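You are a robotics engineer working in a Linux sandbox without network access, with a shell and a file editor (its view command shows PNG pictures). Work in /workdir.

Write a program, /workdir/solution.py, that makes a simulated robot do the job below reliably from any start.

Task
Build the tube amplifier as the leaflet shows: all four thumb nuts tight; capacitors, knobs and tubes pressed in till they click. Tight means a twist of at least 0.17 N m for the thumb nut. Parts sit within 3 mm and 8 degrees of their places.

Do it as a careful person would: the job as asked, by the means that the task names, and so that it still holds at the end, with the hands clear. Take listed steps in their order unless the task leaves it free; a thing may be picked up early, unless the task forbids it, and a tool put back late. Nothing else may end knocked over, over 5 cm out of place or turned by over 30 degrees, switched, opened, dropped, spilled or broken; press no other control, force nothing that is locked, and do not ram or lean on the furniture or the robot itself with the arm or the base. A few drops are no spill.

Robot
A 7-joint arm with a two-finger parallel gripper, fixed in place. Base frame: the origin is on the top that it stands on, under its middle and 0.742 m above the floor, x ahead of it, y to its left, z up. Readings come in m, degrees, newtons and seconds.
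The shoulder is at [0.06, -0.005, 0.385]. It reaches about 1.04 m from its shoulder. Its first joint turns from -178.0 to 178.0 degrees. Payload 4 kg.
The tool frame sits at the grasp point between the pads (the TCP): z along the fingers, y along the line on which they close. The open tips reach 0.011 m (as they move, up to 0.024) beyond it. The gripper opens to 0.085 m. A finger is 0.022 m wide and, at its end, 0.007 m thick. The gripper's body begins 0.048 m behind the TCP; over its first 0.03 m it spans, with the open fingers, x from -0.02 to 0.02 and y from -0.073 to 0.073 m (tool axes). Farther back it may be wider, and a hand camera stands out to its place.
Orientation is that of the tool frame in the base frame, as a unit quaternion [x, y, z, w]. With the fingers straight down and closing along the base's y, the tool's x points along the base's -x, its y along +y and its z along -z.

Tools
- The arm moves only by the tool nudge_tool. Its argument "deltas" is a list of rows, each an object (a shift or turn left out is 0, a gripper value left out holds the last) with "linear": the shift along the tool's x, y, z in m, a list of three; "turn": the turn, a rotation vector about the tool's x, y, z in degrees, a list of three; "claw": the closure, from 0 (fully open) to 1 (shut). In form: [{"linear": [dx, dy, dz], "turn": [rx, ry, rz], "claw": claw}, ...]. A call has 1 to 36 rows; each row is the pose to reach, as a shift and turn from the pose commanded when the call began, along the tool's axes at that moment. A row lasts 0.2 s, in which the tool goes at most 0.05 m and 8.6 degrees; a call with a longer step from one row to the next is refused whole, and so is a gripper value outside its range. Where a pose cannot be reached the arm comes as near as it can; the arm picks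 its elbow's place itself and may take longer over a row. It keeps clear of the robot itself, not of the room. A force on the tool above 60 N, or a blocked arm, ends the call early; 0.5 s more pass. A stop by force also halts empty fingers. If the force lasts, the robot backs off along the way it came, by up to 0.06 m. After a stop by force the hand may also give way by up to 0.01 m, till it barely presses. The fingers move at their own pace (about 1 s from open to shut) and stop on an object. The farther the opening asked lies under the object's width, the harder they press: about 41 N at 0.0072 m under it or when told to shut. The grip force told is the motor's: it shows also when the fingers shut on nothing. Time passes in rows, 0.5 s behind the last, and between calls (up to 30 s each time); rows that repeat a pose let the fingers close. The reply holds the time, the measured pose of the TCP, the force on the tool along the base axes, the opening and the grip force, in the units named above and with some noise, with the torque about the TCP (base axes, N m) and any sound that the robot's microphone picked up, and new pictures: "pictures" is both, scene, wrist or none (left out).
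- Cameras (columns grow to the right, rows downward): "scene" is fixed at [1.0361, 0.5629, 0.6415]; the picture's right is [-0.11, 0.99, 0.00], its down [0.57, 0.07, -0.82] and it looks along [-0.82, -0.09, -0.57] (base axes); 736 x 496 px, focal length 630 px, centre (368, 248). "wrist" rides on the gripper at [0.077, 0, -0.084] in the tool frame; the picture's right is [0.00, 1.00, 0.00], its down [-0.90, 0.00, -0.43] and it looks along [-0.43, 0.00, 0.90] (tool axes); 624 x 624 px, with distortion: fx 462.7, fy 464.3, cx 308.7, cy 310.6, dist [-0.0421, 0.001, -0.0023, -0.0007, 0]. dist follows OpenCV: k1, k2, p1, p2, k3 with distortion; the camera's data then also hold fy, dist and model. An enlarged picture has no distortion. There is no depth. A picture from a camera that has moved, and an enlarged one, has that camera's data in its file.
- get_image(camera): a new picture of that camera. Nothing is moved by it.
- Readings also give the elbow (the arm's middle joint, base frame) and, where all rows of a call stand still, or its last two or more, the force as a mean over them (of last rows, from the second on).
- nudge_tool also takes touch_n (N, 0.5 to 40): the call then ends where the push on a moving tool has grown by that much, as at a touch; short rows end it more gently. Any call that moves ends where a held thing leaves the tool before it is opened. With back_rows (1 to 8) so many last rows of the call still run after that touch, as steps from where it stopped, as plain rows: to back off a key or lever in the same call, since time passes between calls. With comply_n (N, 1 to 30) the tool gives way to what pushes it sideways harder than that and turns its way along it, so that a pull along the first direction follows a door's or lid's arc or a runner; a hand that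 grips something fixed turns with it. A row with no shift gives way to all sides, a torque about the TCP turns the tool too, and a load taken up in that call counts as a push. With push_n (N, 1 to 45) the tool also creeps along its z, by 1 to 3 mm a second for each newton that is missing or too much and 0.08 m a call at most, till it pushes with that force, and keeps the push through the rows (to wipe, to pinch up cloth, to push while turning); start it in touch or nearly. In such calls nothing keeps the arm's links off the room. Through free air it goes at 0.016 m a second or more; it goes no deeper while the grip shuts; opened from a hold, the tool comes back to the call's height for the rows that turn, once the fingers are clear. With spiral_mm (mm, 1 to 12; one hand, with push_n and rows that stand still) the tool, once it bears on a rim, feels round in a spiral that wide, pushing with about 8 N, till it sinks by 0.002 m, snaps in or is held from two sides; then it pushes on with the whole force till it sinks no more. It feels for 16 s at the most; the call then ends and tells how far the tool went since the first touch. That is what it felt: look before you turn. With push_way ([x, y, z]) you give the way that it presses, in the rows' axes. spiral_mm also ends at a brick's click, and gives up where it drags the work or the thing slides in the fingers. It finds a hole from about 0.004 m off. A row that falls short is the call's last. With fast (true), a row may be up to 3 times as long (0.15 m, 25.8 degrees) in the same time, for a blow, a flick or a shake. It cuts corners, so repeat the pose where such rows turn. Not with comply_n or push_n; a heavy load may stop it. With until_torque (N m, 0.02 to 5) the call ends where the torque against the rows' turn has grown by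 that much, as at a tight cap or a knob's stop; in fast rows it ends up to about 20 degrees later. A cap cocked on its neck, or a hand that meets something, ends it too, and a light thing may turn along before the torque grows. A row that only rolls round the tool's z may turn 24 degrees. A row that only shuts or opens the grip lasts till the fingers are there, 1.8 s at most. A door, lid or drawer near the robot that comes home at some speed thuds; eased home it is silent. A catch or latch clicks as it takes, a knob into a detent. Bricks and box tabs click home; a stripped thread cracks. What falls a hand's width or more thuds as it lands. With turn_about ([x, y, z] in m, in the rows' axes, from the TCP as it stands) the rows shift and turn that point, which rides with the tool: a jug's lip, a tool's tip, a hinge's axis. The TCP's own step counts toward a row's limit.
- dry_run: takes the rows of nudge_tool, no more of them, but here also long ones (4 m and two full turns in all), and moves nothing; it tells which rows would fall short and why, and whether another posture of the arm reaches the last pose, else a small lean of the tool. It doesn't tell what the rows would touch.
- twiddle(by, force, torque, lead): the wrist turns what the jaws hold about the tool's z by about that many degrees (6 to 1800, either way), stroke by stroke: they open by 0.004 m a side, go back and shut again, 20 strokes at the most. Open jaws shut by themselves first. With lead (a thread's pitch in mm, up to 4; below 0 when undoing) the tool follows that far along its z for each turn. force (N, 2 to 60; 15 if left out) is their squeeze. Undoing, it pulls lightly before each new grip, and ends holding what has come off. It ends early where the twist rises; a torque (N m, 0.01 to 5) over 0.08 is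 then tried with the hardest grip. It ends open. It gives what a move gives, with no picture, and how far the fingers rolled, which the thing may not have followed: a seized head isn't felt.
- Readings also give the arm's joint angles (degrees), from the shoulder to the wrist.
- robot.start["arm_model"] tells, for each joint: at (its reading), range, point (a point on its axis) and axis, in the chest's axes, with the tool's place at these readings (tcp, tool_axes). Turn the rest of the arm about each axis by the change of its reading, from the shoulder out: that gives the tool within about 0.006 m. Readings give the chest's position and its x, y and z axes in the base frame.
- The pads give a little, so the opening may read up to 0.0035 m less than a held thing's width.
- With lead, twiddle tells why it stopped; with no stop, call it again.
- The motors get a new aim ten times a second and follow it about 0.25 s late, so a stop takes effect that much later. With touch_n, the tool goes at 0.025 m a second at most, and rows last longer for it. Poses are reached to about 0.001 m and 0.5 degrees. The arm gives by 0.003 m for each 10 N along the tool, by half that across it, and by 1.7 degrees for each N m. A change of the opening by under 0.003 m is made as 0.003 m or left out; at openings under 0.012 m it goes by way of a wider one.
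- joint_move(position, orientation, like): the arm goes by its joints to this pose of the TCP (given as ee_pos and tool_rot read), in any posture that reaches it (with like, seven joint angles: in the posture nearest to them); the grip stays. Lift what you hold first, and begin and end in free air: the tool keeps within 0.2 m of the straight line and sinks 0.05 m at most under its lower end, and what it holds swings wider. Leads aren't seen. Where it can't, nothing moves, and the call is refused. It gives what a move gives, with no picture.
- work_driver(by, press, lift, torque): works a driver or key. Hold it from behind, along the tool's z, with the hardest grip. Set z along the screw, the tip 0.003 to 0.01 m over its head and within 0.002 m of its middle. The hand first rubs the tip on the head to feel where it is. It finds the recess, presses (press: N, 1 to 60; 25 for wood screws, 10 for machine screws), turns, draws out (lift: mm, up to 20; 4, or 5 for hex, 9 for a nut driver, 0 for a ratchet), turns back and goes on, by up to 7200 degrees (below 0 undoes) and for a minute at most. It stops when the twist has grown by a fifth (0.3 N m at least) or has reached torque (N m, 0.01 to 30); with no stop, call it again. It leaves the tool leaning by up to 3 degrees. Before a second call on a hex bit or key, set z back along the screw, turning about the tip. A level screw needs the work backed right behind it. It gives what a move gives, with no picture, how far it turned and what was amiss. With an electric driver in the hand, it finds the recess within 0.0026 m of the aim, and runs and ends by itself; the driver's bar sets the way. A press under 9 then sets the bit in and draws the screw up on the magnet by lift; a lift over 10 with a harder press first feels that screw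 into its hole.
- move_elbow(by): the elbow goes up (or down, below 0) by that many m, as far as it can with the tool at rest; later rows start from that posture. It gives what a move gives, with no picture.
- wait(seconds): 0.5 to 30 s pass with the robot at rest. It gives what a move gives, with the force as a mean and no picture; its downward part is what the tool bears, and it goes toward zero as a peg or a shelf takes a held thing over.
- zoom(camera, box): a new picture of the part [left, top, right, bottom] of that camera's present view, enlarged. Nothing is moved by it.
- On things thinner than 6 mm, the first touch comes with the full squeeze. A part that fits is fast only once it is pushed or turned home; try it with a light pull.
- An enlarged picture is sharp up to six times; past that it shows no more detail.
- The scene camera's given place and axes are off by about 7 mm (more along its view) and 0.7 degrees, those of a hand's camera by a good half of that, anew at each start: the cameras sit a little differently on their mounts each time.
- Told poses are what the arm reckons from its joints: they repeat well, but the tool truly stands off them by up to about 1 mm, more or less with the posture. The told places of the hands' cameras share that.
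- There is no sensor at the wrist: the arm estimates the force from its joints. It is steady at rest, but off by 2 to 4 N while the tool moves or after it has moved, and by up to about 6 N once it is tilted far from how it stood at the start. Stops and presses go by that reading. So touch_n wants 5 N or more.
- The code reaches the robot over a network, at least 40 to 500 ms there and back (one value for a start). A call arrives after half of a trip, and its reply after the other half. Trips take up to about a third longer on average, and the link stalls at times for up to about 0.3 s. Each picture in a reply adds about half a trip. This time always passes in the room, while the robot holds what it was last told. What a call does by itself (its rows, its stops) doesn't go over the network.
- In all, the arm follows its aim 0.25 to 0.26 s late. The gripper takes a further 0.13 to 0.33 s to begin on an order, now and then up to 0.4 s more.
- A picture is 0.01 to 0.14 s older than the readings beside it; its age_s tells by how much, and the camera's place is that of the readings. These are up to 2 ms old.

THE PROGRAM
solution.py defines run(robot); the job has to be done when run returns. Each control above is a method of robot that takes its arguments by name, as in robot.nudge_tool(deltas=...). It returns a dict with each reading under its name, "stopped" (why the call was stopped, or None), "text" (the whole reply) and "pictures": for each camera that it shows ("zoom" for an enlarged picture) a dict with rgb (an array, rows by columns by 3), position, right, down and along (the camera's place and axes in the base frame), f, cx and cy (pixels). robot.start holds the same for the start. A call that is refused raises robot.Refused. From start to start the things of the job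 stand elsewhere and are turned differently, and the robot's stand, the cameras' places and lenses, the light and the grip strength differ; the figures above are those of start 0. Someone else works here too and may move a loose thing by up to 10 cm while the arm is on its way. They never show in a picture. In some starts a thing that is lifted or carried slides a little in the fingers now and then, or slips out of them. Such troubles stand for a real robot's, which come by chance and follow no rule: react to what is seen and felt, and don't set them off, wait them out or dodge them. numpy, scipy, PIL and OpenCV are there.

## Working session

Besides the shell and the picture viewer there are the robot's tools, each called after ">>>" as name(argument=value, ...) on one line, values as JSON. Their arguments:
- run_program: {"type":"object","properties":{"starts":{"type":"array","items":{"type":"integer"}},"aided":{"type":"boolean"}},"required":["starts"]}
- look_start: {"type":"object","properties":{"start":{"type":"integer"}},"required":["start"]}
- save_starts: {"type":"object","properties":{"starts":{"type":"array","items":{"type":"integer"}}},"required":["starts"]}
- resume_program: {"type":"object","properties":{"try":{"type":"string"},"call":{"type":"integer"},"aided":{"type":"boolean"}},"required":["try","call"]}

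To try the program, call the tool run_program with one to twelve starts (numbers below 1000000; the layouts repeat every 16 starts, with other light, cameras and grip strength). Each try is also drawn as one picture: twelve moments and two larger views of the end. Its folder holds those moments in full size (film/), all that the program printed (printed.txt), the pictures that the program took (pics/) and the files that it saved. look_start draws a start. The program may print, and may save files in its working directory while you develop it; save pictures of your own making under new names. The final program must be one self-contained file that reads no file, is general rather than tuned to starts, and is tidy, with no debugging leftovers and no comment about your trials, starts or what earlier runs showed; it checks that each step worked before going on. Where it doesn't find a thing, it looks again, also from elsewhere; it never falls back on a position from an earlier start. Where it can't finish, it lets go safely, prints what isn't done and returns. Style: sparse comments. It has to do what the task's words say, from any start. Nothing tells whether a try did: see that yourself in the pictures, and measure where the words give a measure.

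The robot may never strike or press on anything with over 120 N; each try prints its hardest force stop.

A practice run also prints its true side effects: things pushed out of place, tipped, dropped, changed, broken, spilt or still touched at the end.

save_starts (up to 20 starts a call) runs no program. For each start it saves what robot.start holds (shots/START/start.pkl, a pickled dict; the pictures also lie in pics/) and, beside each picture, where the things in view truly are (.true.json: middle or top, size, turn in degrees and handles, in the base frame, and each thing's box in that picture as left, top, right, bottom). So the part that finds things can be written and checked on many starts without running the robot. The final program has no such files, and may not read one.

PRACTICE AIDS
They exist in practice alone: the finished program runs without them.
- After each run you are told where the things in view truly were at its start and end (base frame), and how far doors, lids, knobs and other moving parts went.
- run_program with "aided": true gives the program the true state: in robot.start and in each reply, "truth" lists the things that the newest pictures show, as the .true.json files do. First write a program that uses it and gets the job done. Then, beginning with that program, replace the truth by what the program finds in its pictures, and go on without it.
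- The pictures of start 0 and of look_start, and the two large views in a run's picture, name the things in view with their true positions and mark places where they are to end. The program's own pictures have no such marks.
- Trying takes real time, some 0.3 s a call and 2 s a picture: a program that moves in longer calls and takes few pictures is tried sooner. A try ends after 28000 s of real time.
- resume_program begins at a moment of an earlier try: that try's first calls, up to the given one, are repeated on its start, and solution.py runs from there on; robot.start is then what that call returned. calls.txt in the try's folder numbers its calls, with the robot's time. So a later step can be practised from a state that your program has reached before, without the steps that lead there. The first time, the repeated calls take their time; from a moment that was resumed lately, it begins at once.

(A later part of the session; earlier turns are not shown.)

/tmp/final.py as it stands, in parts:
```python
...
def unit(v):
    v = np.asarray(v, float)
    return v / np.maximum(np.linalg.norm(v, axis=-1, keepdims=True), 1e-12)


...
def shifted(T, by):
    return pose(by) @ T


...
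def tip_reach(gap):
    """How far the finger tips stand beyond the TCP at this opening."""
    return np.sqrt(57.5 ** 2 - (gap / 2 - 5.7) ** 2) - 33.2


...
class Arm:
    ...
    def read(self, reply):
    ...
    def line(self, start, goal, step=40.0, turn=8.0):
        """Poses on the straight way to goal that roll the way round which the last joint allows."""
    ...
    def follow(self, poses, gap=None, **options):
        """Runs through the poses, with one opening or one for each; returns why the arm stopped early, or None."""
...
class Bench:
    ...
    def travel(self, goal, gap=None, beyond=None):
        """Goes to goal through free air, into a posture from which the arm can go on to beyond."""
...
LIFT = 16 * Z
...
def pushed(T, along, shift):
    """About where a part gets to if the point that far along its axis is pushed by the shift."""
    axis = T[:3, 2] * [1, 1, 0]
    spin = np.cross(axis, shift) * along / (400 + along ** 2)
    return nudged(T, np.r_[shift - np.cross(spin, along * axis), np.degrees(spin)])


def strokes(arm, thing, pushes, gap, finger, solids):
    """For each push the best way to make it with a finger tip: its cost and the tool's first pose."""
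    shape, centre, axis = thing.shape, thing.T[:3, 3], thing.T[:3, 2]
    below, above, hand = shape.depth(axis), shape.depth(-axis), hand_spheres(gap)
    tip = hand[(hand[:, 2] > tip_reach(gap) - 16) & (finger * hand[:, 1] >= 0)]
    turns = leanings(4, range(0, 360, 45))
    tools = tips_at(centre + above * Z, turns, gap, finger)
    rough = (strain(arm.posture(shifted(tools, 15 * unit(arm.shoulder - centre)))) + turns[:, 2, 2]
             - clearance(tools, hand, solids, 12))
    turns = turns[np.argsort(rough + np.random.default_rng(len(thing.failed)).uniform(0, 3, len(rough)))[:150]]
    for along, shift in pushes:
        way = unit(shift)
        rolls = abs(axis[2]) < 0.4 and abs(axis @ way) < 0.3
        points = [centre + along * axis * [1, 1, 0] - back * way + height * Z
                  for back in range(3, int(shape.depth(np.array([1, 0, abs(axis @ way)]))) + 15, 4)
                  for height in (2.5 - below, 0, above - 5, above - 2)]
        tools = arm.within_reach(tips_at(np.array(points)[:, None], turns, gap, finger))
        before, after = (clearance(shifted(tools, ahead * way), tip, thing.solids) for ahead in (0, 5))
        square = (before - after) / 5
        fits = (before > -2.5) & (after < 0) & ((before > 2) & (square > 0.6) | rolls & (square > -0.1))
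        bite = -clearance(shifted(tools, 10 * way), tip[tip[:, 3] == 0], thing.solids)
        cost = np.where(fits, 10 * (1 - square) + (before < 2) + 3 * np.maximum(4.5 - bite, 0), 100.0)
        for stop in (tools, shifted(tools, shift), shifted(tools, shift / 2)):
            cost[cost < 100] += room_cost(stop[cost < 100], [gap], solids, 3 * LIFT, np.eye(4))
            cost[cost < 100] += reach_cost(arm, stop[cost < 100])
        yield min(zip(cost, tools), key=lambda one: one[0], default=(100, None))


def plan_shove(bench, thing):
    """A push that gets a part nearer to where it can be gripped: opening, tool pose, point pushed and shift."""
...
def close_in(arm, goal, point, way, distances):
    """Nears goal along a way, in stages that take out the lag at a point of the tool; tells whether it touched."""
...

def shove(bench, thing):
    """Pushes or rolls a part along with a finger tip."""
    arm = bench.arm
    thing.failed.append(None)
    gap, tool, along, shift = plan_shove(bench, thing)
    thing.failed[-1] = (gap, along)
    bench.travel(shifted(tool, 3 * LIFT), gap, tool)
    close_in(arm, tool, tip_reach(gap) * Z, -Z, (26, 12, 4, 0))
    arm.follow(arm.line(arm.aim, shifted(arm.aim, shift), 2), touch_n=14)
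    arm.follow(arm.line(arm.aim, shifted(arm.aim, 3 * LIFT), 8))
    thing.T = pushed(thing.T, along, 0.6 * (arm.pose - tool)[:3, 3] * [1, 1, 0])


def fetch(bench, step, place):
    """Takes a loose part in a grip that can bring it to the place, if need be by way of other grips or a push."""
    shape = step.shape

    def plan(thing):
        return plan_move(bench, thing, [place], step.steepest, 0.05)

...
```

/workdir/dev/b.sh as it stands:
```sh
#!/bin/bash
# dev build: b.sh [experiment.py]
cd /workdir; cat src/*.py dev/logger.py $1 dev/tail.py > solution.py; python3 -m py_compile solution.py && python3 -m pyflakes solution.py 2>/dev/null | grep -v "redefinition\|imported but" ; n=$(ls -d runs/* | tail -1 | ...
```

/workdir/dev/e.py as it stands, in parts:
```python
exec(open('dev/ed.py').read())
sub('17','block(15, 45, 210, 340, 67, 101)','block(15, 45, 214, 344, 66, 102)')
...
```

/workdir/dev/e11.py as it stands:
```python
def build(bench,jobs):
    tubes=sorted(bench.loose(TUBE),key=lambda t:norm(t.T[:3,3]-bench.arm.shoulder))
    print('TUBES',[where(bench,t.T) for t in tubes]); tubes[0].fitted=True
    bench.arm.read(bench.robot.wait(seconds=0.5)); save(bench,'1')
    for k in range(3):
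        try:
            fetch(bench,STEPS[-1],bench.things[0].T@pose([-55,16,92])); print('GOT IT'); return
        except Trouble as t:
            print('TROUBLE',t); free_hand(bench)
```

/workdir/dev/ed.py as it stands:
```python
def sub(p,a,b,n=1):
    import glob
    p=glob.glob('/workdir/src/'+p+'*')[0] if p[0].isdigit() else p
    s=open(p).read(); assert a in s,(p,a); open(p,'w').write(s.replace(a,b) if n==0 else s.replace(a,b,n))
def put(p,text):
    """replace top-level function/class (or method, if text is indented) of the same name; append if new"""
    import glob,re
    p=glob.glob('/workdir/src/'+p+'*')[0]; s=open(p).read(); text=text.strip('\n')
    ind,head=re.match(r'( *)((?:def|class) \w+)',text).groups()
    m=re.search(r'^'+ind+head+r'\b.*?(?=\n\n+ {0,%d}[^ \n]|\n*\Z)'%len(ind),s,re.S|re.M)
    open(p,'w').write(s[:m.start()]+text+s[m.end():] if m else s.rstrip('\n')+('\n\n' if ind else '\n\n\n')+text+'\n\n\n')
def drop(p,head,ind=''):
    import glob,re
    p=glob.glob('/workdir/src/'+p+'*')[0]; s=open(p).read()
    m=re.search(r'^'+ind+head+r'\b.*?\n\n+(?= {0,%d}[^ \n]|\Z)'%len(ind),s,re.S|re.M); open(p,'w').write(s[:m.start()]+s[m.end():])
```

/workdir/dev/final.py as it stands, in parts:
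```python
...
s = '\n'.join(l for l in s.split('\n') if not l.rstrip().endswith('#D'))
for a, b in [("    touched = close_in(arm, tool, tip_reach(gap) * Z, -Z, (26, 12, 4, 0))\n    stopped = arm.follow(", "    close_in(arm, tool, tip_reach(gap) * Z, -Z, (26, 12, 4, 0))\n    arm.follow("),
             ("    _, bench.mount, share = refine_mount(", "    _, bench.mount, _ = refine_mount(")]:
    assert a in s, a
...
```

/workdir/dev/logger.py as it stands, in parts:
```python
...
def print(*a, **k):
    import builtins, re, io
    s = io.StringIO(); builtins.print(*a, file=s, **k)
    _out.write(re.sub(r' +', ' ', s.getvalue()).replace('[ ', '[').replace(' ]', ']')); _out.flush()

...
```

```bash
cd /workdir; export OMP_NUM_THREADS=1; python3 - <<'E'
exec(open('dev/ed.py').read())
sub('40', "        rolls = abs(axis[2]) < 0.4 and abs(axis @ way) < 0.3\n",
    "        # A drag toward the nearer end would lever a lying part up.\n        rolls = abs(axis[2]) < 0.4 and abs(axis @ way) < 0.3 and along * (axis @ way) < 1\n")
put('50', '''
def shove(bench, thing):
    """Pushes or rolls a part along with a finger tip, which lifts off if it rides over the part's crest."""
    arm, rises = bench.arm, []
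    thing.failed.append(None)
    gap, tool, along, shift = plan_shove(bench, thing)
    thing.failed[-1] = (gap, along)
    bench.travel(shifted(tool, 3 * LIFT), gap, tool)
    close_in(arm, tool, tip_reach(gap) * Z, -Z, (26, 12, 4, 0))
    idle = arm.force
    for stop in arm.line(arm.aim, shifted(arm.aim, shift), 4):
        blocked = arm.follow(arm.line(arm.aim, stop, 2), touch_n=14) or (idle - arm.force) @ unit(shift) > 12
        rises.append((arm.pose - tool)[2, 3])
        if blocked or max(rises) > max(2.5, rises[-1] + 1):
            break
    print('PUSH', thing.shape.name, round(gap), blocked, np.round(rises, 1), (arm.pose - tool)[:3, 3].round(1), shift.round(1), R.n)  #D
    arm.follow(arm.line(arm.aim, shifted(arm.aim, 3 * LIFT), 8))
    thing.T = pushed(thing.T, along, 0.6 * (arm.pose - tool)[:3, 3] * [1, 1, 0])
''')
s=open('dev/final.py').read()
a=s.index('[("    touched'); b=s.index('("    _, bench.mount, share')
open('dev/final.py','w').write(s[:a]+'['+s[b:])
E
dev/b.sh dev/e11.py
```

```text
(no output)
```

>>> run_program(starts=[120013,420013,2013,2029,2045,2061,2011,2027], aided=true)

```text
start 120013: the program ran to its end; ended at 373 s after 133 calls; force stops 0; side effects: va tube1 is still touched; picture: runs/051_start120013/film.png
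truly, at the start (base frame, m): amplifier plinth middle [0.412, 0.417, 0.039], turned 13.0 degrees; circuit board middle [0.143, 0.427, 0.025], turned 13.0 degrees; cover plate middle [0.672, 0.493, 0.021], turned 13.0 degrees; brass spacer middle [0.101, 0.278, 0.016], turned 13.0 degrees; brass spacer middle [0.149, 0.29, 0.016], turned 13.0 degrees; brass spacer middle [0.338, 0.21, 0.007], turned 68.0 degrees; brass spacer middle [0.464, 0.175, 0.007], turned -60.0 degrees; capacitor middle [0.478, 0.557, 0.011], turned 41.0 degrees; capacitor middle [0.254, 0.538, 0.011], turned -69.0 degrees; thumb nut middle [0.631, 0.299, -0.001], turned -152.0 degrees; thumb nut middle [0.639, 0.357, 0.008], turned 147.0 degrees; thumb nut middle [0.731, 0.192, -0.001], turned 6.0 degrees; thumb nut middle [0.715, 0.326, 0.005], turned -59.0 degrees; amplifier tube middle [0.423, 0.533, 0.016], turned 151.0 degrees; amplifier tube middle [0.616, 0.758, 0.007], turned 101.0 degrees; control knob middle [0.552, 0.224, 0.002], turned -130.0 degrees
truly, at the end (base frame, m): amplifier plinth middle [0.412, 0.417, 0.039], turned 13.0 degrees; circuit board middle [0.143, 0.427, 0.025], turned 13.0 degrees; cover plate middle [0.672, 0.493, 0.021], turned 13.0 degrees; brass spacer middle [0.101, 0.278, 0.016], turned 13.0 degrees; brass spacer middle [0.149, 0.29, 0.016], turned 13.0 degrees; brass spacer middle [0.338, 0.21, 0.007], turned 68.0 degrees; brass spacer middle [0.464, 0.175, 0.007], turned -60.0 degrees; capacitor middle [0.478, 0.557, 0.011], turned 41.0 degrees; capacitor middle [0.254, 0.538, 0.011], turned -69.0 degrees; thumb nut middle [0.631, 0.299, -0.001], turned -152.0 degrees; thumb nut middle [0.639, 0.357, 0.008], turned 147.0 degrees; thumb nut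 middle [0.731, 0.192, -0.001], turned 6.0 degrees; thumb nut middle [0.715, 0.326, 0.005], turned -59.0 degrees; amplifier tube middle [0.423, 0.533, 0.016], turned 151.0 degrees; amplifier tube middle [0.397, 0.379, 0.327], turned 73.0 degrees; control knob middle [0.552, 0.224, 0.002], turned -130.0 degrees

start 420013: the program ran to its end; ended at 135 s after 55 calls; force stops 0; side effects: va tube0 is still touched; picture: runs/051_start420013/film.png
truly, at the start (base frame, m): amplifier plinth middle [0.412, 0.417, 0.039], turned 13.0 degrees; circuit board middle [0.143, 0.427, 0.025], turned 13.0 degrees; cover plate middle [0.672, 0.493, 0.021], turned 13.0 degrees; brass spacer middle [0.101, 0.278, 0.016], turned 13.0 degrees; brass spacer middle [0.149, 0.29, 0.016], turned 13.0 degrees; brass spacer middle [0.338, 0.21, 0.007], turned 68.0 degrees; brass spacer middle [0.464, 0.175, 0.007], turned -60.0 degrees; capacitor middle [0.478, 0.557, 0.011], turned 41.0 degrees; capacitor middle [0.254, 0.538, 0.011], turned -69.0 degrees; thumb nut middle [0.631, 0.299, -0.001], turned -152.0 degrees; thumb nut middle [0.639, 0.357, 0.008], turned 147.0 degrees; thumb nut middle [0.731, 0.192, -0.001], turned 6.0 degrees; thumb nut middle [0.715, 0.326, 0.005], turned -59.0 degrees; amplifier tube middle [0.423, 0.533, 0.016], turned 151.0 degrees; amplifier tube middle [0.616, 0.758, 0.007], turned 101.0 degrees; control knob middle [0.552, 0.224, 0.002], turned -130.0 degrees
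truly, at the end (base frame, m): amplifier plinth middle [0.412, 0.417, 0.039], turned 13.0 degrees; circuit board middle [0.143, 0.427, 0.025], turned 13.0 degrees; cover plate middle [0.672, 0.493, 0.021], turned 13.0 degrees; brass spacer middle [0.101, 0.278, 0.016], turned 13.0 degrees; brass spacer middle [0.149, 0.29, 0.016], turned 13.0 degrees; brass spacer middle [0.338, 0.21, 0.007], turned 68.0 degrees; brass spacer middle [0.464, 0.175, 0.007], turned -60.0 degrees; capacitor middle [0.479, 0.556, 0.011], turned -45.0 degrees; capacitor middle [0.253, 0.537, 0.011], turned -153.0 degrees; thumb nut middle [0.631, 0.299, -0.001], turned -152.0 degrees; thumb nut middle [0.639, 0.357, 0.008], turned 147.0 degrees; thumb nut middle [0.731, 0.192, -0.001], turned 6.0 degrees; thumb nut middle [0.715, 0.326, 0.005], turned -59.0 degrees; amplifier tube middle [0.376, 0.425, 0.328], turned -10.0 degrees; amplifier tube middle [0.616, 0.758, 0.007], turned 101.0 degrees; control knob middle [0.552, 0.224, 0.002], turned -130.0 degrees

start 2013: the program ran to its end; ended at 456 s after 153 calls; force stops 0; side effects: va tube1 is still touched; picture: runs/051_start2013/film.png
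truly, at the start (base frame, m): amplifier plinth middle [0.412, 0.417, 0.039], turned 13.0 degrees; circuit board middle [0.143, 0.427, 0.025], turned 13.0 degrees; cover plate middle [0.672, 0.493, 0.021], turned 13.0 degrees; brass spacer middle [0.101, 0.278, 0.016], turned 13.0 degrees; brass spacer middle [0.149, 0.29, 0.016], turned 13.0 degrees; brass spacer middle [0.338, 0.21, 0.007], turned 68.0 degrees; brass spacer middle [0.464, 0.175, 0.007], turned -60.0 degrees; capacitor middle [0.478, 0.557, 0.011], turned 41.0 degrees; capacitor middle [0.254, 0.538, 0.011], turned -69.0 degrees; thumb nut middle [0.631, 0.299, -0.001], turned -152.0 degrees; thumb nut middle [0.639, 0.357, 0.008], turned 147.0 degrees; thumb nut middle [0.731, 0.192, -0.001], turned 6.0 degrees; thumb nut middle [0.715, 0.326, 0.005], turned -59.0 degrees; amplifier tube middle [0.423, 0.533, 0.016], turned 151.0 degrees; amplifier tube middle [0.616, 0.758, 0.007], turned 101.0 degrees; control knob middle [0.552, 0.224, 0.002], turned -130.0 degrees
truly, at the end (base frame, m): amplifier plinth middle [0.412, 0.417, 0.039], turned 13.0 degrees; circuit board middle [0.143, 0.427, 0.025], turned 13.0 degrees; cover plate middle [0.672, 0.493, 0.021], turned 13.0 degrees; brass spacer middle [0.101, 0.278, 0.016], turned 13.0 degrees; brass spacer middle [0.149, 0.29, 0.016], turned 13.0 degrees; brass spacer middle [0.338, 0.21, 0.007], turned 68.0 degrees; brass spacer middle [0.464, 0.175, 0.007], turned -60.0 degrees; capacitor middle [0.478, 0.557, 0.011], turned 41.0 degrees; capacitor middle [0.254, 0.538, 0.011], turned -69.0 degrees; thumb nut middle [0.631, 0.299, -0.001], turned -152.0 degrees; thumb nut middle [0.639, 0.357, 0.008], turned 147.0 degrees; thumb nut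 middle [0.731, 0.192, -0.001], turned 6.0 degrees; thumb nut middle [0.715, 0.326, 0.005], turned -59.0 degrees; amplifier tube middle [0.423, 0.533, 0.016], turned 151.0 degrees; amplifier tube middle [0.393, 0.395, 0.324], turned -23.0 degrees; control knob middle [0.552, 0.224, 0.002], turned -130.0 degrees

start 2029: the program ran to its end; ended at 412 s after 151 calls; force stops 0; side effects: va tube1 is still touched; picture: runs/051_start2029/film.png
truly, at the start (base frame, m): amplifier plinth middle [0.412, 0.417, 0.039], turned 13.0 degrees; circuit board middle [0.143, 0.427, 0.025], turned 13.0 degrees; cover plate middle [0.672, 0.493, 0.021], turned 13.0 degrees; brass spacer middle [0.101, 0.278, 0.016], turned 13.0 degrees; brass spacer middle [0.149, 0.29, 0.016], turned 13.0 degrees; brass spacer middle [0.338, 0.21, 0.007], turned 68.0 degrees; brass spacer middle [0.464, 0.175, 0.007], turned -60.0 degrees; capacitor middle [0.478, 0.557, 0.011], turned 41.0 degrees; capacitor middle [0.254, 0.538, 0.011], turned -69.0 degrees; thumb nut middle [0.631, 0.299, -0.001], turned -152.0 degrees; thumb nut middle [0.639, 0.357, 0.008], turned 147.0 degrees; thumb nut middle [0.731, 0.192, -0.001], turned 6.0 degrees; thumb nut middle [0.715, 0.326, 0.005], turned -59.0 degrees; amplifier tube middle [0.423, 0.533, 0.016], turned 151.0 degrees; amplifier tube middle [0.616, 0.758, 0.007], turned 101.0 degrees; control knob middle [0.552, 0.224, 0.002], turned -130.0 degrees
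truly, at the end (base frame, m): amplifier plinth middle [0.412, 0.417, 0.039], turned 13.0 degrees; circuit board middle [0.143, 0.427, 0.025], turned 13.0 degrees; cover plate middle [0.672, 0.493, 0.021], turned 13.0 degrees; brass spacer middle [0.101, 0.278, 0.016], turned 13.0 degrees; brass spacer middle [0.149, 0.29, 0.016], turned 13.0 degrees; brass spacer middle [0.338, 0.21, 0.007], turned 68.0 degrees; brass spacer middle [0.464, 0.175, 0.007], turned -60.0 degrees; capacitor middle [0.478, 0.557, 0.011], turned 41.0 degrees; capacitor middle [0.254, 0.538, 0.011], turned -69.0 degrees; thumb nut middle [0.631, 0.299, -0.001], turned -152.0 degrees; thumb nut middle [0.639, 0.357, 0.008], turned 147.0 degrees; thumb nut middle [0.731, 0.192, -0.001], turned 6.0 degrees; thumb nut middle [0.715, 0.326, 0.005], turned -59.0 degrees; amplifier tube middle [0.423, 0.533, 0.016], turned 151.0 degrees; amplifier tube middle [0.411, 0.384, 0.323], turned 106.0 degrees; control knob middle [0.552, 0.224, 0.002], turned -130.0 degrees

start 2045: the program ran to its end; ended at 484 s after 181 calls; force stops 0; side effects: va tube1 is still touched; picture: runs/051_start2045/film.png
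truly, at the start (base frame, m): amplifier plinth middle [0.412, 0.417, 0.039], turned 13.0 degrees; circuit board middle [0.143, 0.427, 0.025], turned 13.0 degrees; cover plate middle [0.672, 0.493, 0.021], turned 13.0 degrees; brass spacer middle [0.101, 0.278, 0.016], turned 13.0 degrees; brass spacer middle [0.149, 0.29, 0.016], turned 13.0 degrees; brass spacer middle [0.338, 0.21, 0.007], turned 68.0 degrees; brass spacer middle [0.464, 0.175, 0.007], turned -60.0 degrees; capacitor middle [0.479, 0.557, 0.011], turned 41.0 degrees; capacitor middle [0.254, 0.538, 0.011], turned -69.0 degrees; thumb nut middle [0.631, 0.298, -0.001], turned -152.0 degrees; thumb nut middle [0.639, 0.357, 0.008], turned 147.0 degrees; thumb nut middle [0.732, 0.192, -0.001], turned 6.0 degrees; thumb nut middle [0.715, 0.326, 0.005], turned -59.0 degrees; amplifier tube middle [0.423, 0.533, 0.016], turned 151.0 degrees; amplifier tube middle [0.616, 0.758, 0.007], turned 101.0 degrees; control knob middle [0.552, 0.224, 0.002], turned -130.0 degrees
truly, at the end (base frame, m): amplifier plinth middle [0.412, 0.417, 0.039], turned 13.0 degrees; circuit board middle [0.143, 0.427, 0.025], turned 13.0 degrees; cover plate middle [0.672, 0.493, 0.021], turned 13.0 degrees; brass spacer middle [0.101, 0.278, 0.016], turned 13.0 degrees; brass spacer middle [0.149, 0.29, 0.016], turned 13.0 degrees; brass spacer middle [0.338, 0.21, 0.007], turned 68.0 degrees; brass spacer middle [0.464, 0.175, 0.007], turned -60.0 degrees; capacitor middle [0.479, 0.556, 0.011], turned -45.0 degrees; capacitor middle [0.253, 0.537, 0.011], turned -153.0 degrees; thumb nut middle [0.631, 0.298, -0.001], turned -152.0 degrees; thumb nut middle [0.639, 0.357, 0.008], turned 147.0 degrees; thumb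 nut middle [0.732, 0.192, -0.001], turned 6.0 degrees; thumb nut middle [0.715, 0.326, 0.005], turned -59.0 degrees; amplifier tube middle [0.422, 0.531, 0.016], turned -131.0 degrees; amplifier tube middle [0.391, 0.395, 0.327], turned 41.0 degrees; control knob middle [0.552, 0.224, 0.002], turned -130.0 degrees

start 2061: the program ran to its end; ended at 414 s after 160 calls; force stops 0; side effects: va tube1 is still touched; picture: runs/051_start2061/film.png
truly, at the start (base frame, m): amplifier plinth middle [0.412, 0.417, 0.039], turned 13.0 degrees; circuit board middle [0.143, 0.427, 0.025], turned 13.0 degrees; cover plate middle [0.672, 0.493, 0.021], turned 13.0 degrees; brass spacer middle [0.101, 0.278, 0.016], turned 13.0 degrees; brass spacer middle [0.149, 0.29, 0.016], turned 13.0 degrees; brass spacer middle [0.338, 0.21, 0.007], turned 68.0 degrees; brass spacer middle [0.464, 0.175, 0.007], turned -60.0 degrees; capacitor middle [0.478, 0.557, 0.011], turned 41.0 degrees; capacitor middle [0.254, 0.538, 0.011], turned -69.0 degrees; thumb nut middle [0.631, 0.299, -0.001], turned -152.0 degrees; thumb nut middle [0.639, 0.357, 0.008], turned 147.0 degrees; thumb nut middle [0.731, 0.192, -0.001], turned 6.0 degrees; thumb nut middle [0.715, 0.326, 0.005], turned -59.0 degrees; amplifier tube middle [0.423, 0.533, 0.016], turned 151.0 degrees; amplifier tube middle [0.616, 0.758, 0.007], turned 101.0 degrees; control knob middle [0.552, 0.224, 0.002], turned -130.0 degrees
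truly, at the end (base frame, m): amplifier plinth middle [0.412, 0.417, 0.039], turned 13.0 degrees; circuit board middle [0.143, 0.427, 0.025], turned 13.0 degrees; cover plate middle [0.672, 0.493, 0.021], turned 13.0 degrees; brass spacer middle [0.101, 0.278, 0.016], turned 13.0 degrees; brass spacer middle [0.149, 0.29, 0.016], turned 13.0 degrees; brass spacer middle [0.338, 0.21, 0.007], turned 68.0 degrees; brass spacer middle [0.464, 0.175, 0.007], turned -60.0 degrees; capacitor middle [0.478, 0.557, 0.011], turned 41.0 degrees; capacitor middle [0.254, 0.538, 0.011], turned -69.0 degrees; thumb nut middle [0.631, 0.299, -0.001], turned -152.0 degrees; thumb nut middle [0.639, 0.357, 0.008], turned 147.0 degrees; thumb nut middle [0.731, 0.192, -0.001], turned 6.0 degrees; thumb nut middle [0.715, 0.326, 0.005], turned -59.0 degrees; amplifier tube middle [0.423, 0.533, 0.016], turned 151.0 degrees; amplifier tube middle [0.382, 0.384, 0.326], turned 137.0 degrees; control knob middle [0.552, 0.224, 0.002], turned -130.0 degrees

start 2011: the program ran to its end; ended at 277 s after 119 calls; force stops 0; side effects: va tube1 is still touched; picture: runs/051_start2011/film.png
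truly, at the start (base frame, m): amplifier plinth middle [0.262, 0.495, 0.04], turned 32.0 degrees; circuit board middle [0.004, 0.419, 0.026], turned 32.0 degrees; cover plate middle [0.484, 0.649, 0.021], turned 32.0 degrees; brass spacer middle [0.011, 0.264, 0.017], turned 32.0 degrees; brass spacer middle [0.053, 0.29, 0.017], turned 32.0 degrees; brass spacer middle [0.173, 0.349, 0.017], turned -163.0 degrees; brass spacer middle [0.335, 0.226, 0.008], turned -87.0 degrees; capacitor middle [0.152, 0.391, 0.012], turned -82.0 degrees; capacitor middle [0.153, 0.546, 0.012], turned 61.0 degrees; thumb nut middle [0.515, 0.373, 0.0], turned 152.0 degrees; thumb nut middle [0.721, 0.584, 0.0], turned -166.0 degrees; thumb nut middle [0.645, 0.573, 0.009], turned -58.0 degrees; thumb nut middle [0.595, 0.48, 0.0], turned 136.0 degrees; amplifier tube middle [0.297, 0.673, 0.016], turned 66.0 degrees; amplifier tube middle [0.35, 0.812, 0.007], turned -23.0 degrees; control knob middle [0.214, 0.314, 0.011], turned 84.0 degrees
truly, at the end (base frame, m): amplifier plinth middle [0.262, 0.495, 0.04], turned 32.0 degrees; circuit board middle [0.004, 0.419, 0.026], turned 32.0 degrees; cover plate middle [0.484, 0.649, 0.021], turned 32.0 degrees; brass spacer middle [0.011, 0.264, 0.017], turned 32.0 degrees; brass spacer middle [0.053, 0.29, 0.017], turned 32.0 degrees; brass spacer middle [0.173, 0.349, 0.017], turned -163.0 degrees; brass spacer middle [0.335, 0.226, 0.008], turned -87.0 degrees; capacitor middle [0.152, 0.391, 0.012], turned -82.0 degrees; capacitor middle [0.153, 0.546, 0.012], turned 61.0 degrees; thumb nut middle [0.515, 0.373, 0.0], turned 152.0 degrees; thumb nut middle [0.721, 0.584, 0.0], turned -166.0 degrees; thumb nut middle [0.645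, 0.573, 0.009], turned -58.0 degrees; thumb nut middle [0.595, 0.48, 0.0], turned 136.0 degrees; amplifier tube middle [0.297, 0.673, 0.016], turned 66.0 degrees; amplifier tube middle [0.247, 0.458, 0.329], turned -34.0 degrees; control knob middle [0.214, 0.314, 0.011], turned 84.0 degrees

start 2027: the program ran to its end; ended at 341 s after 126 calls; force stops 0; side effects: va tube1 is still touched; picture: runs/051_start2027/film.png
truly, at the start (base frame, m): amplifier plinth middle [0.262, 0.495, 0.04], turned 32.0 degrees; circuit board middle [0.004, 0.419, 0.026], turned 32.0 degrees; cover plate middle [0.484, 0.649, 0.021], turned 32.0 degrees; brass spacer middle [0.011, 0.264, 0.017], turned 32.0 degrees; brass spacer middle [0.053, 0.29, 0.017], turned 32.0 degrees; brass spacer middle [0.173, 0.349, 0.017], turned -163.0 degrees; brass spacer middle [0.335, 0.226, 0.008], turned -87.0 degrees; capacitor middle [0.152, 0.391, 0.012], turned -82.0 degrees; capacitor middle [0.153, 0.546, 0.012], turned 61.0 degrees; thumb nut middle [0.515, 0.373, 0.0], turned 152.0 degrees; thumb nut middle [0.721, 0.584, 0.0], turned -166.0 degrees; thumb nut middle [0.645, 0.573, 0.009], turned -58.0 degrees; thumb nut middle [0.595, 0.48, 0.0], turned 136.0 degrees; amplifier tube middle [0.297, 0.673, 0.016], turned 66.0 degrees; amplifier tube middle [0.35, 0.812, 0.007], turned -23.0 degrees; control knob middle [0.214, 0.314, 0.011], turned 84.0 degrees
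truly, at the end (base frame, m): amplifier plinth middle [0.262, 0.495, 0.04], turned 32.0 degrees; circuit board middle [0.004, 0.419, 0.026], turned 32.0 degrees; cover plate middle [0.484, 0.649, 0.021], turned 32.0 degrees; brass spacer middle [0.011, 0.264, 0.017], turned 32.0 degrees; brass spacer middle [0.053, 0.29, 0.017], turned 32.0 degrees; brass spacer middle [0.173, 0.349, 0.017], turned -163.0 degrees; brass spacer middle [0.335, 0.226, 0.008], turned -87.0 degrees; capacitor middle [0.152, 0.391, 0.012], turned -82.0 degrees; capacitor middle [0.153, 0.546, 0.012], turned 61.0 degrees; thumb nut middle [0.515, 0.373, 0.0], turned 152.0 degrees; thumb nut middle [0.721, 0.584, 0.0], turned -166.0 degrees; thumb nut middle [0.645, 0.573, 0.009], turned -58.0 degrees; thumb nut middle [0.595, 0.48, 0.0], turned 136.0 degrees; amplifier tube middle [0.297, 0.673, 0.016], turned 66.0 degrees; amplifier tube middle [0.247, 0.456, 0.33], turned -91.0 degrees; control knob middle [0.214, 0.314, 0.011], turned 84.0 degrees
```

```bash
cd /workdir; cp bak/final_v2.py solution.py; for d in runs/051_*; do echo "## $d"; grep -h "PUSH\|inspect tube\|GOT\|TROUB\|TUBES" $d/out.txt | sed 's/ *lag \[[^]]*\]//; s/inspect tube//; s/up 1//' | cut -c1-170; done; echo; head -40 runs/051_start420013/out.txt | cut -c1-200
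```

```text
## runs/051_start120013
TUBES ['[36.9 100.4 12.4] t94 h137.5', '[276. 276.5 3.6] t95 h177.9']
 0.55 [275.9 276.3 3.] t94 h179.1  ERR[-0.7 0.5 -1.8]
 PUSH tube 85 False [3.7 4.2 4.5 5. 4.8 4.8 3.9] [6.5 -24.6 3.9] [8.4 -39.1 0.] 60
 0.5 [275.5 262.9 3.6] t92 h179.5  ERR[-1. 0.3 -1.2]
 PUSH tube 0 False [0.8 0.6 1.1 1.2 1.3 1. 0.4 -0.4 -0.5 0.] [19.4 -34.5 0.] [18.6 -35.4 0.] 80
 0.49 [282.8 246.8 3.8] t93 h178.2  ERR[-0.2 0.4 -1.]
 PUSH tube 85 False [-0.6 -0.5 -0.9 0.1 -0.9 -0.6 -0.3 -0.2 -1.4 -0.9 -1.] [7.5 -39.2 -1.] [7.8 -39.2 0.] 101
 0.5 [284. 207. 3.6] t92 h-171.0  ERR[0. -0.1 -1.2]
TROUBLE the tube does not sit in the fingers as it should
 0.49 [296.2 215.8 4.7] t91 h-136.5  ERR[-1.1 0.2 -0.1]
GOT IT
## runs/051_start2011
TUBES ['[123. 123.4 13.7] t92 h-45.8', '[240.3 214.9 3.4] t92 h37.7']
 0.45 [240.8 214.5 3.4] t91 h37.1  ERR[-0.2 0.9 -0.9]
 PUSH tube 0 False [1.9 2. 2.2 2.6 2.5 3.1 3. 3. 2.3 1.5] [37.5 -4.9 1.5] [39.8 -4.5 0.] 62
 0.46 [262.4 199.2 4.9] t92 h38.9  ERR[0.2 1.2 0.6]
 PUSH tube 85 False [0.7 -0.3 -0. 0.7 0.3 0.1 0.4 -0.1 0.2 1.2] [36.7 17.8 1.2] [36.1 17.2 0.] 82
 0.41 [281.3 188.8 4.4] t92 h19.7  ERR[0.7 0.2 0.1]
 0.45 [60.8 -221.1 4.4] t92 h-142.8  ERR[0.1 0.5 0.1]
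GOT IT
## runs/051_start2013
TUBES ['[35.3 100.4 13.] t92 h138.0', '[274.4 276.7 3.8] t96 h177.9']
 0.52 [274. 276.2 4.3] t93 h179.6  ERR[0.4 0.4 1.4]
 PUSH tube 85 False [3.8 4.1 4.4 4.9 4.7 4.3 3.9 3.1] [6.6 -27.7 3.1] [8.8 -39. 0.] 56
 0.44 [273.3 265.5 4.6] t92 h-179.8  ERR[0.2 -0.3 1.7]
 PUSH tube 85 False [3.5 3.7 4. 4.4 4.1 4.2 3.4 2.4] [7.3 -27.1 2.4] [9.2 -38.9 0.] 74
 0.45 [272.9 249.4 4.7] t93 h179.5  ERR[0.4 0. 1.8]
 PUSH tube 0 False [0.4 0.1 0.1 -0.1 1.1 0.6 0.3 0.5 1.1 -0.3 -0.] [19. -35.5 -0.] [18.5 -35.5 0.] 95
 0.54 [273.3 249.8 3.7] t93 h179.8  ERR[0.7 0.4 0.8]
 PUSH tube 0 False [0.5 0.6 0.8 1.5 1.4 1.7 1.5 1.1 0.2 -0.4 -0.5] [19.6 -35.1 -0.5] [18.7 -35.4 0.] 116
 0.5 [282.4 233.5 3.7] t93 h178.6  ERR[1.2 0.6 0.8]
 PUSH tube 0 False [-0.1 0.1 -0. -0.1 -0.7 -0.1 -0.8 -0.1 -0.5 -0.6 -0.2] [8.4 -38.6 -0.2] [8.1 -39.2 0.] 137
 0.47 [289.6 207. 4.] t94 h-144.6  ERR[1.3 0.5 1.1]
GOT IT
## runs/051_start2027
TUBES ['[123.3 123.4 12.7] t91 h-45.7', '[241. 214.9 3.4] t92 h37.1']
 0.48 [241.1 215.2 2.5] t91 h36.9  ERR[-0.5 0.2 -2.3]
 PUSH tube 0 False [1.5 2.2 3.1 3.4 3.4 4.3 4.7 5.6 5.7 5.8] [42.1 -4.9 5.8] [39.7 -4.6 0.] 71
 0.45 [268.4 191.6 3.4] t94 h41.3  ERR[-0.9 -0.6 -1.5]
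TROUBLE the tube does not sit in the fingers as it should
 0.44 [267.2 192.8 3.7] t93 h55.9  ERR[-0.6 -0.2 -1.2]
 0.46 [60.1 -223. 4.1] t92 h166.7  ERR[-0.9 -0. -0.7]
GOT IT
## runs/051_start2029
TUBES ['[37.1 100.2 12.4] t93 h137.6', '[276.1 276.1 4.2] t95 h178.1']
 0.51 [275.8 276.5 3.3] t93 h179.1  ERR[-0.3 0.2 -1.7]
 PUSH tube 85 False [4. 4.5 4.9 4.9 4.4 3.7] [7.7 -23.8 3.7] [8.5 -39.1 0.] 54
 0.43 [275.7 263.8 3.6] t91 h179.2  ERR[-0.5 -0.2 -1.4]
 PUSH tube 0 False [0.9 0.6 0.9 1.4 1.2 1.4 0.8 0.3 -0.8 -1.3 -0.3] [18.1 -35.8 -0.3] [18.3 -35.6 0.] 75
 0.45 [282.7 247.4 3.4] t95 h177.5  ERR[-1. -0.6 -1.6]
 PUSH tube 85 False [-0.3 0.5 0.8 0.3 0.1 0.4 0.7 0.3 1.1 0.2 1.] [7.3 -40. 1.] [7.4 -39.3 0.] 96
 0.48 [283.8 207.6 3.5] t93 h-173.6  ERR[0.1 -0.1 -1.5]
 PUSH tube 0 False [0.1 -0.9 0.2 -0.4 -0.1 0.4 -0.3 -0.5] [-2. 29.6 -0.5] [-2.3 29.9 0.] 114
 0.44 [279.4 225.5 5.8] t96 h-154.3  ERR[0.7 0.3 0.8]
 PUSH tube 85 False [-0.1 0.1 -0.1 0. -0.2 0.3 -0.5 0.2 0. 0. -0.3] [25.3 -31.8 -0.3] [25.1 -31.2 0.] 135
 0.48 [299.2 200.2 3.5] t93 h-114.0  ERR[-0.2 0.1 -1.5]
GOT IT
## runs/051_start2045
TUBES ['[37.4 100.3 12.3] t93 h137.6', '[275.7 276.1 2.4] t92 h179.1']
 0.48 [276.5 275.6 2.3] t93 h179.2  ERR[0.9 -0.3 -3.]
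 PUSH tube 85 False [4.4 5.2 5.6 5.6 5.6 5.4 4.4] [6.9 -27.1 4.4] [8.5 -39.1 0.] 63
 0.38 [275.9 264.8 4.6] t91 h-179.7  ERR[0.8 -0.9 -0.7]
 PUSH tube 0 False [0.7 0.1 -0.2 0.8 0.5 0.3 0.5 -0.3 -0.2 -0.4] [19.4 -34.8 -0.4] [19. -35.2 0.] 83
 0.43 [276.8 262.7 3.4] t93 h179.9  ERR[1.1 -0.8 -1.9]
 PUSH tube 85 False [0.4 0.2 -0.4 0.5 -0.4 -0.5 0.8 1. 1.9 1.3] [8.6 -39.1 1.3] [8.9 -39. 0.] 103
 0.44 [274.8 227.3 3.] t93 h167.2  ERR[0.2 -0.7 -2.4]
 PUSH tube 85 False [-0.2 -1.3 -0.9 -0. -0.4 -0.1 -0.9 -0. -0. 0.5 -1.] [19.5 35. -1.] [19.9 34.7 0.] 124
 0.48 [274. 244.6 2.1] t94 h-164.0  ERR[0.5 -0. -3.2]
 PUSH tube 0 False [0. 0.7 1.4 1.9 2.1 2. 1.7 1. 0.2 -1.] [27.3 -28.7 -1.] [27.8 -28.8 0.] 144
 0.46 [286. 230.5 3.3] t92 h-164.3  ERR[0.4 -1.1 -2.]
 PUSH tube 85 False [-0.1 0.3 -0.2 -0.2 0.4 -0. -0.4 -0.4 -0.6 -1. -1.] [18.8 -35.7 -1.] [19.2 -35.1 0.] 165
 0.46 [306. 202.7 3.6] t94 h-132.2  ERR[1.1 -0.6 -1.7]
GOT IT
## runs/051_start2061
TUBES ['[37.4 100. 12.1] t94 h137.5', '[276.7 275. 2.1] t91 h-179.3']
 0.49 [277. 275.7 1.6] t93 h179.1  ERR[-0.7 0.4 -4.5]
 PUSH tube 85 False [4.6 5.2 5.8 5.9 6.2 5.8 5.3 4.2] [6.5 -28.1 4.2] [8.5 -39.1 0.] 61
 0.43 [275.4 264.9 3.6] t93 h176.4  ERR[-0.8 -0.5 -2.5]
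 PUSH tube 85 False [-0. 0.4 0.5 0.5 0.3 0.2 -0.1 -0.6 -0.7 -1.] [24.8 -31.3 -1.] [25.5 -30.8 0.] 81
 0.42 [288.3 247.8 3.7] t93 h151.0  ERR[-0.3 -0.1 -2.4]
 PUSH tube 85 False [0.2 1.2 1.4 1.1 1.1 1.1 1.2 1. 0.9 0.9 1.1] [-0.7 -38.9 1.1] [-0.6 -40. 0.] 102
 0.43 [282. 219.1 3.4] t93 h146.6  ERR[-1. 0.4 -2.7]
 PUSH tube 0 False [-0.3 0.2 0.4 0.7 0.3 -0.8 0.3 0.3 0. 0.5 0.5] [35.5 16.5 0.5] [36.3 16.8 0.] 123
 0.36 [295.6 231.1 2.9] t92 h170.9  ERR[-1.4 -0.7 -3.2]
 PUSH tube 85 False [0.6 -0.4 -0.1 0.2 0.3 -0.2 0.9 -0.3 -0.4 0.1 0.1] [12.7 -38.1 0.1] [13. -37.8 0.] 144
 0.48 [302.9 193.1 1.8] t93 h-165.0  ERR[-0.7 -0.1 -4.3]
GOT IT
## runs/051_start420013
TUBES ['[-438. -93.6 15.2] t67 h-9.4', '[36.7 100.2 12.] t93 h137.8']
 0.55 [36.3 100.2 13.] t92 h137.9  ERR[-0.2 0. -0.8]
GOT IT

S plinth 0.93 [0.1 -9.9 -0.] t0 h-0.1
S circuit board 0.96 [-260. 60.1 -0.] t0 h0.0
S cover plate 0.95 [270.4 4.8 0.] t0 h-0.1
S capacitor 0.54 [96.3 111.2 8.9] t90 h30.2
S capacitor 0.53 [-124. 145.6 1.3] t91 h102.1
S thumb nut 0.73 [186.3 -175. -3.3] t0 h-13.1
S thumb nut 0.8 [207.2 -120.2 5.9] t0 h-13.1
S thumb nut 0.77 [260.3 -301.9 -2.8] t0 h-13.1
S thumb nut 0.72 [274.9 -167.5 2.4] t33 h-90.5
S knob 0.76 [43.6 -190.4 -0.1] t0 h-13.1
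S knob 0.77 [92.7 -229.8 0.4] t0 h-13.1
S knob 0.74 [-80.7 -124.1 9.5] t0 h-13.1
S tube 0.55 [36.7 100.3 12.] t93 h137.8
S tube 0.48 [-437.8 -93.5 15.2] t67 h-9.1
S spacer 0.73 [-334.9 -75. 13.5] t0 h-13.1
S spacer 0.71 [-285.1 -75. 13.3] t0 h-13.1
S spacer 0.64 [-4.4 -257.4 5.4] t0 h-13.1
S spacer 0.65 [-119.4 -195.6 5.3] t0 h-13.1
touch 0.1
mount [-6.2 3.12 -0.99] 0.9452335858585859
TUBES ['[-438. -93.6 15.2] t67 h-9.4', '[36.7 100.2 12.] t93 h137.8']
STATE 1 call 39
inspect tube 0.55 [36.3 100.2 13.] t92 h137.9 up 1 ERR[-0.2 0. -0.8]
 take 55 6.0 0.79 [0.12 -0.13]  lag [0.3 -0.3 -1.2] gap 24.8 35.1 [-0.3 0.8 0.5]
 grip 0.88 [-0.1 0.2 0.7] [0.2 -0. -0.2] ERR[0.3 -0.4 -0.8]
GOT IT
 JOINTS 1 [77. 29. 19. 84. 10. 62. -75.] Not done: circuit board, capacitor, capacitor, spacer, spacer, spacer, spacer, cover plate, thumb nut, thumb nut, thumb nut, thumb nut, knob, knob, knob, tube,
```

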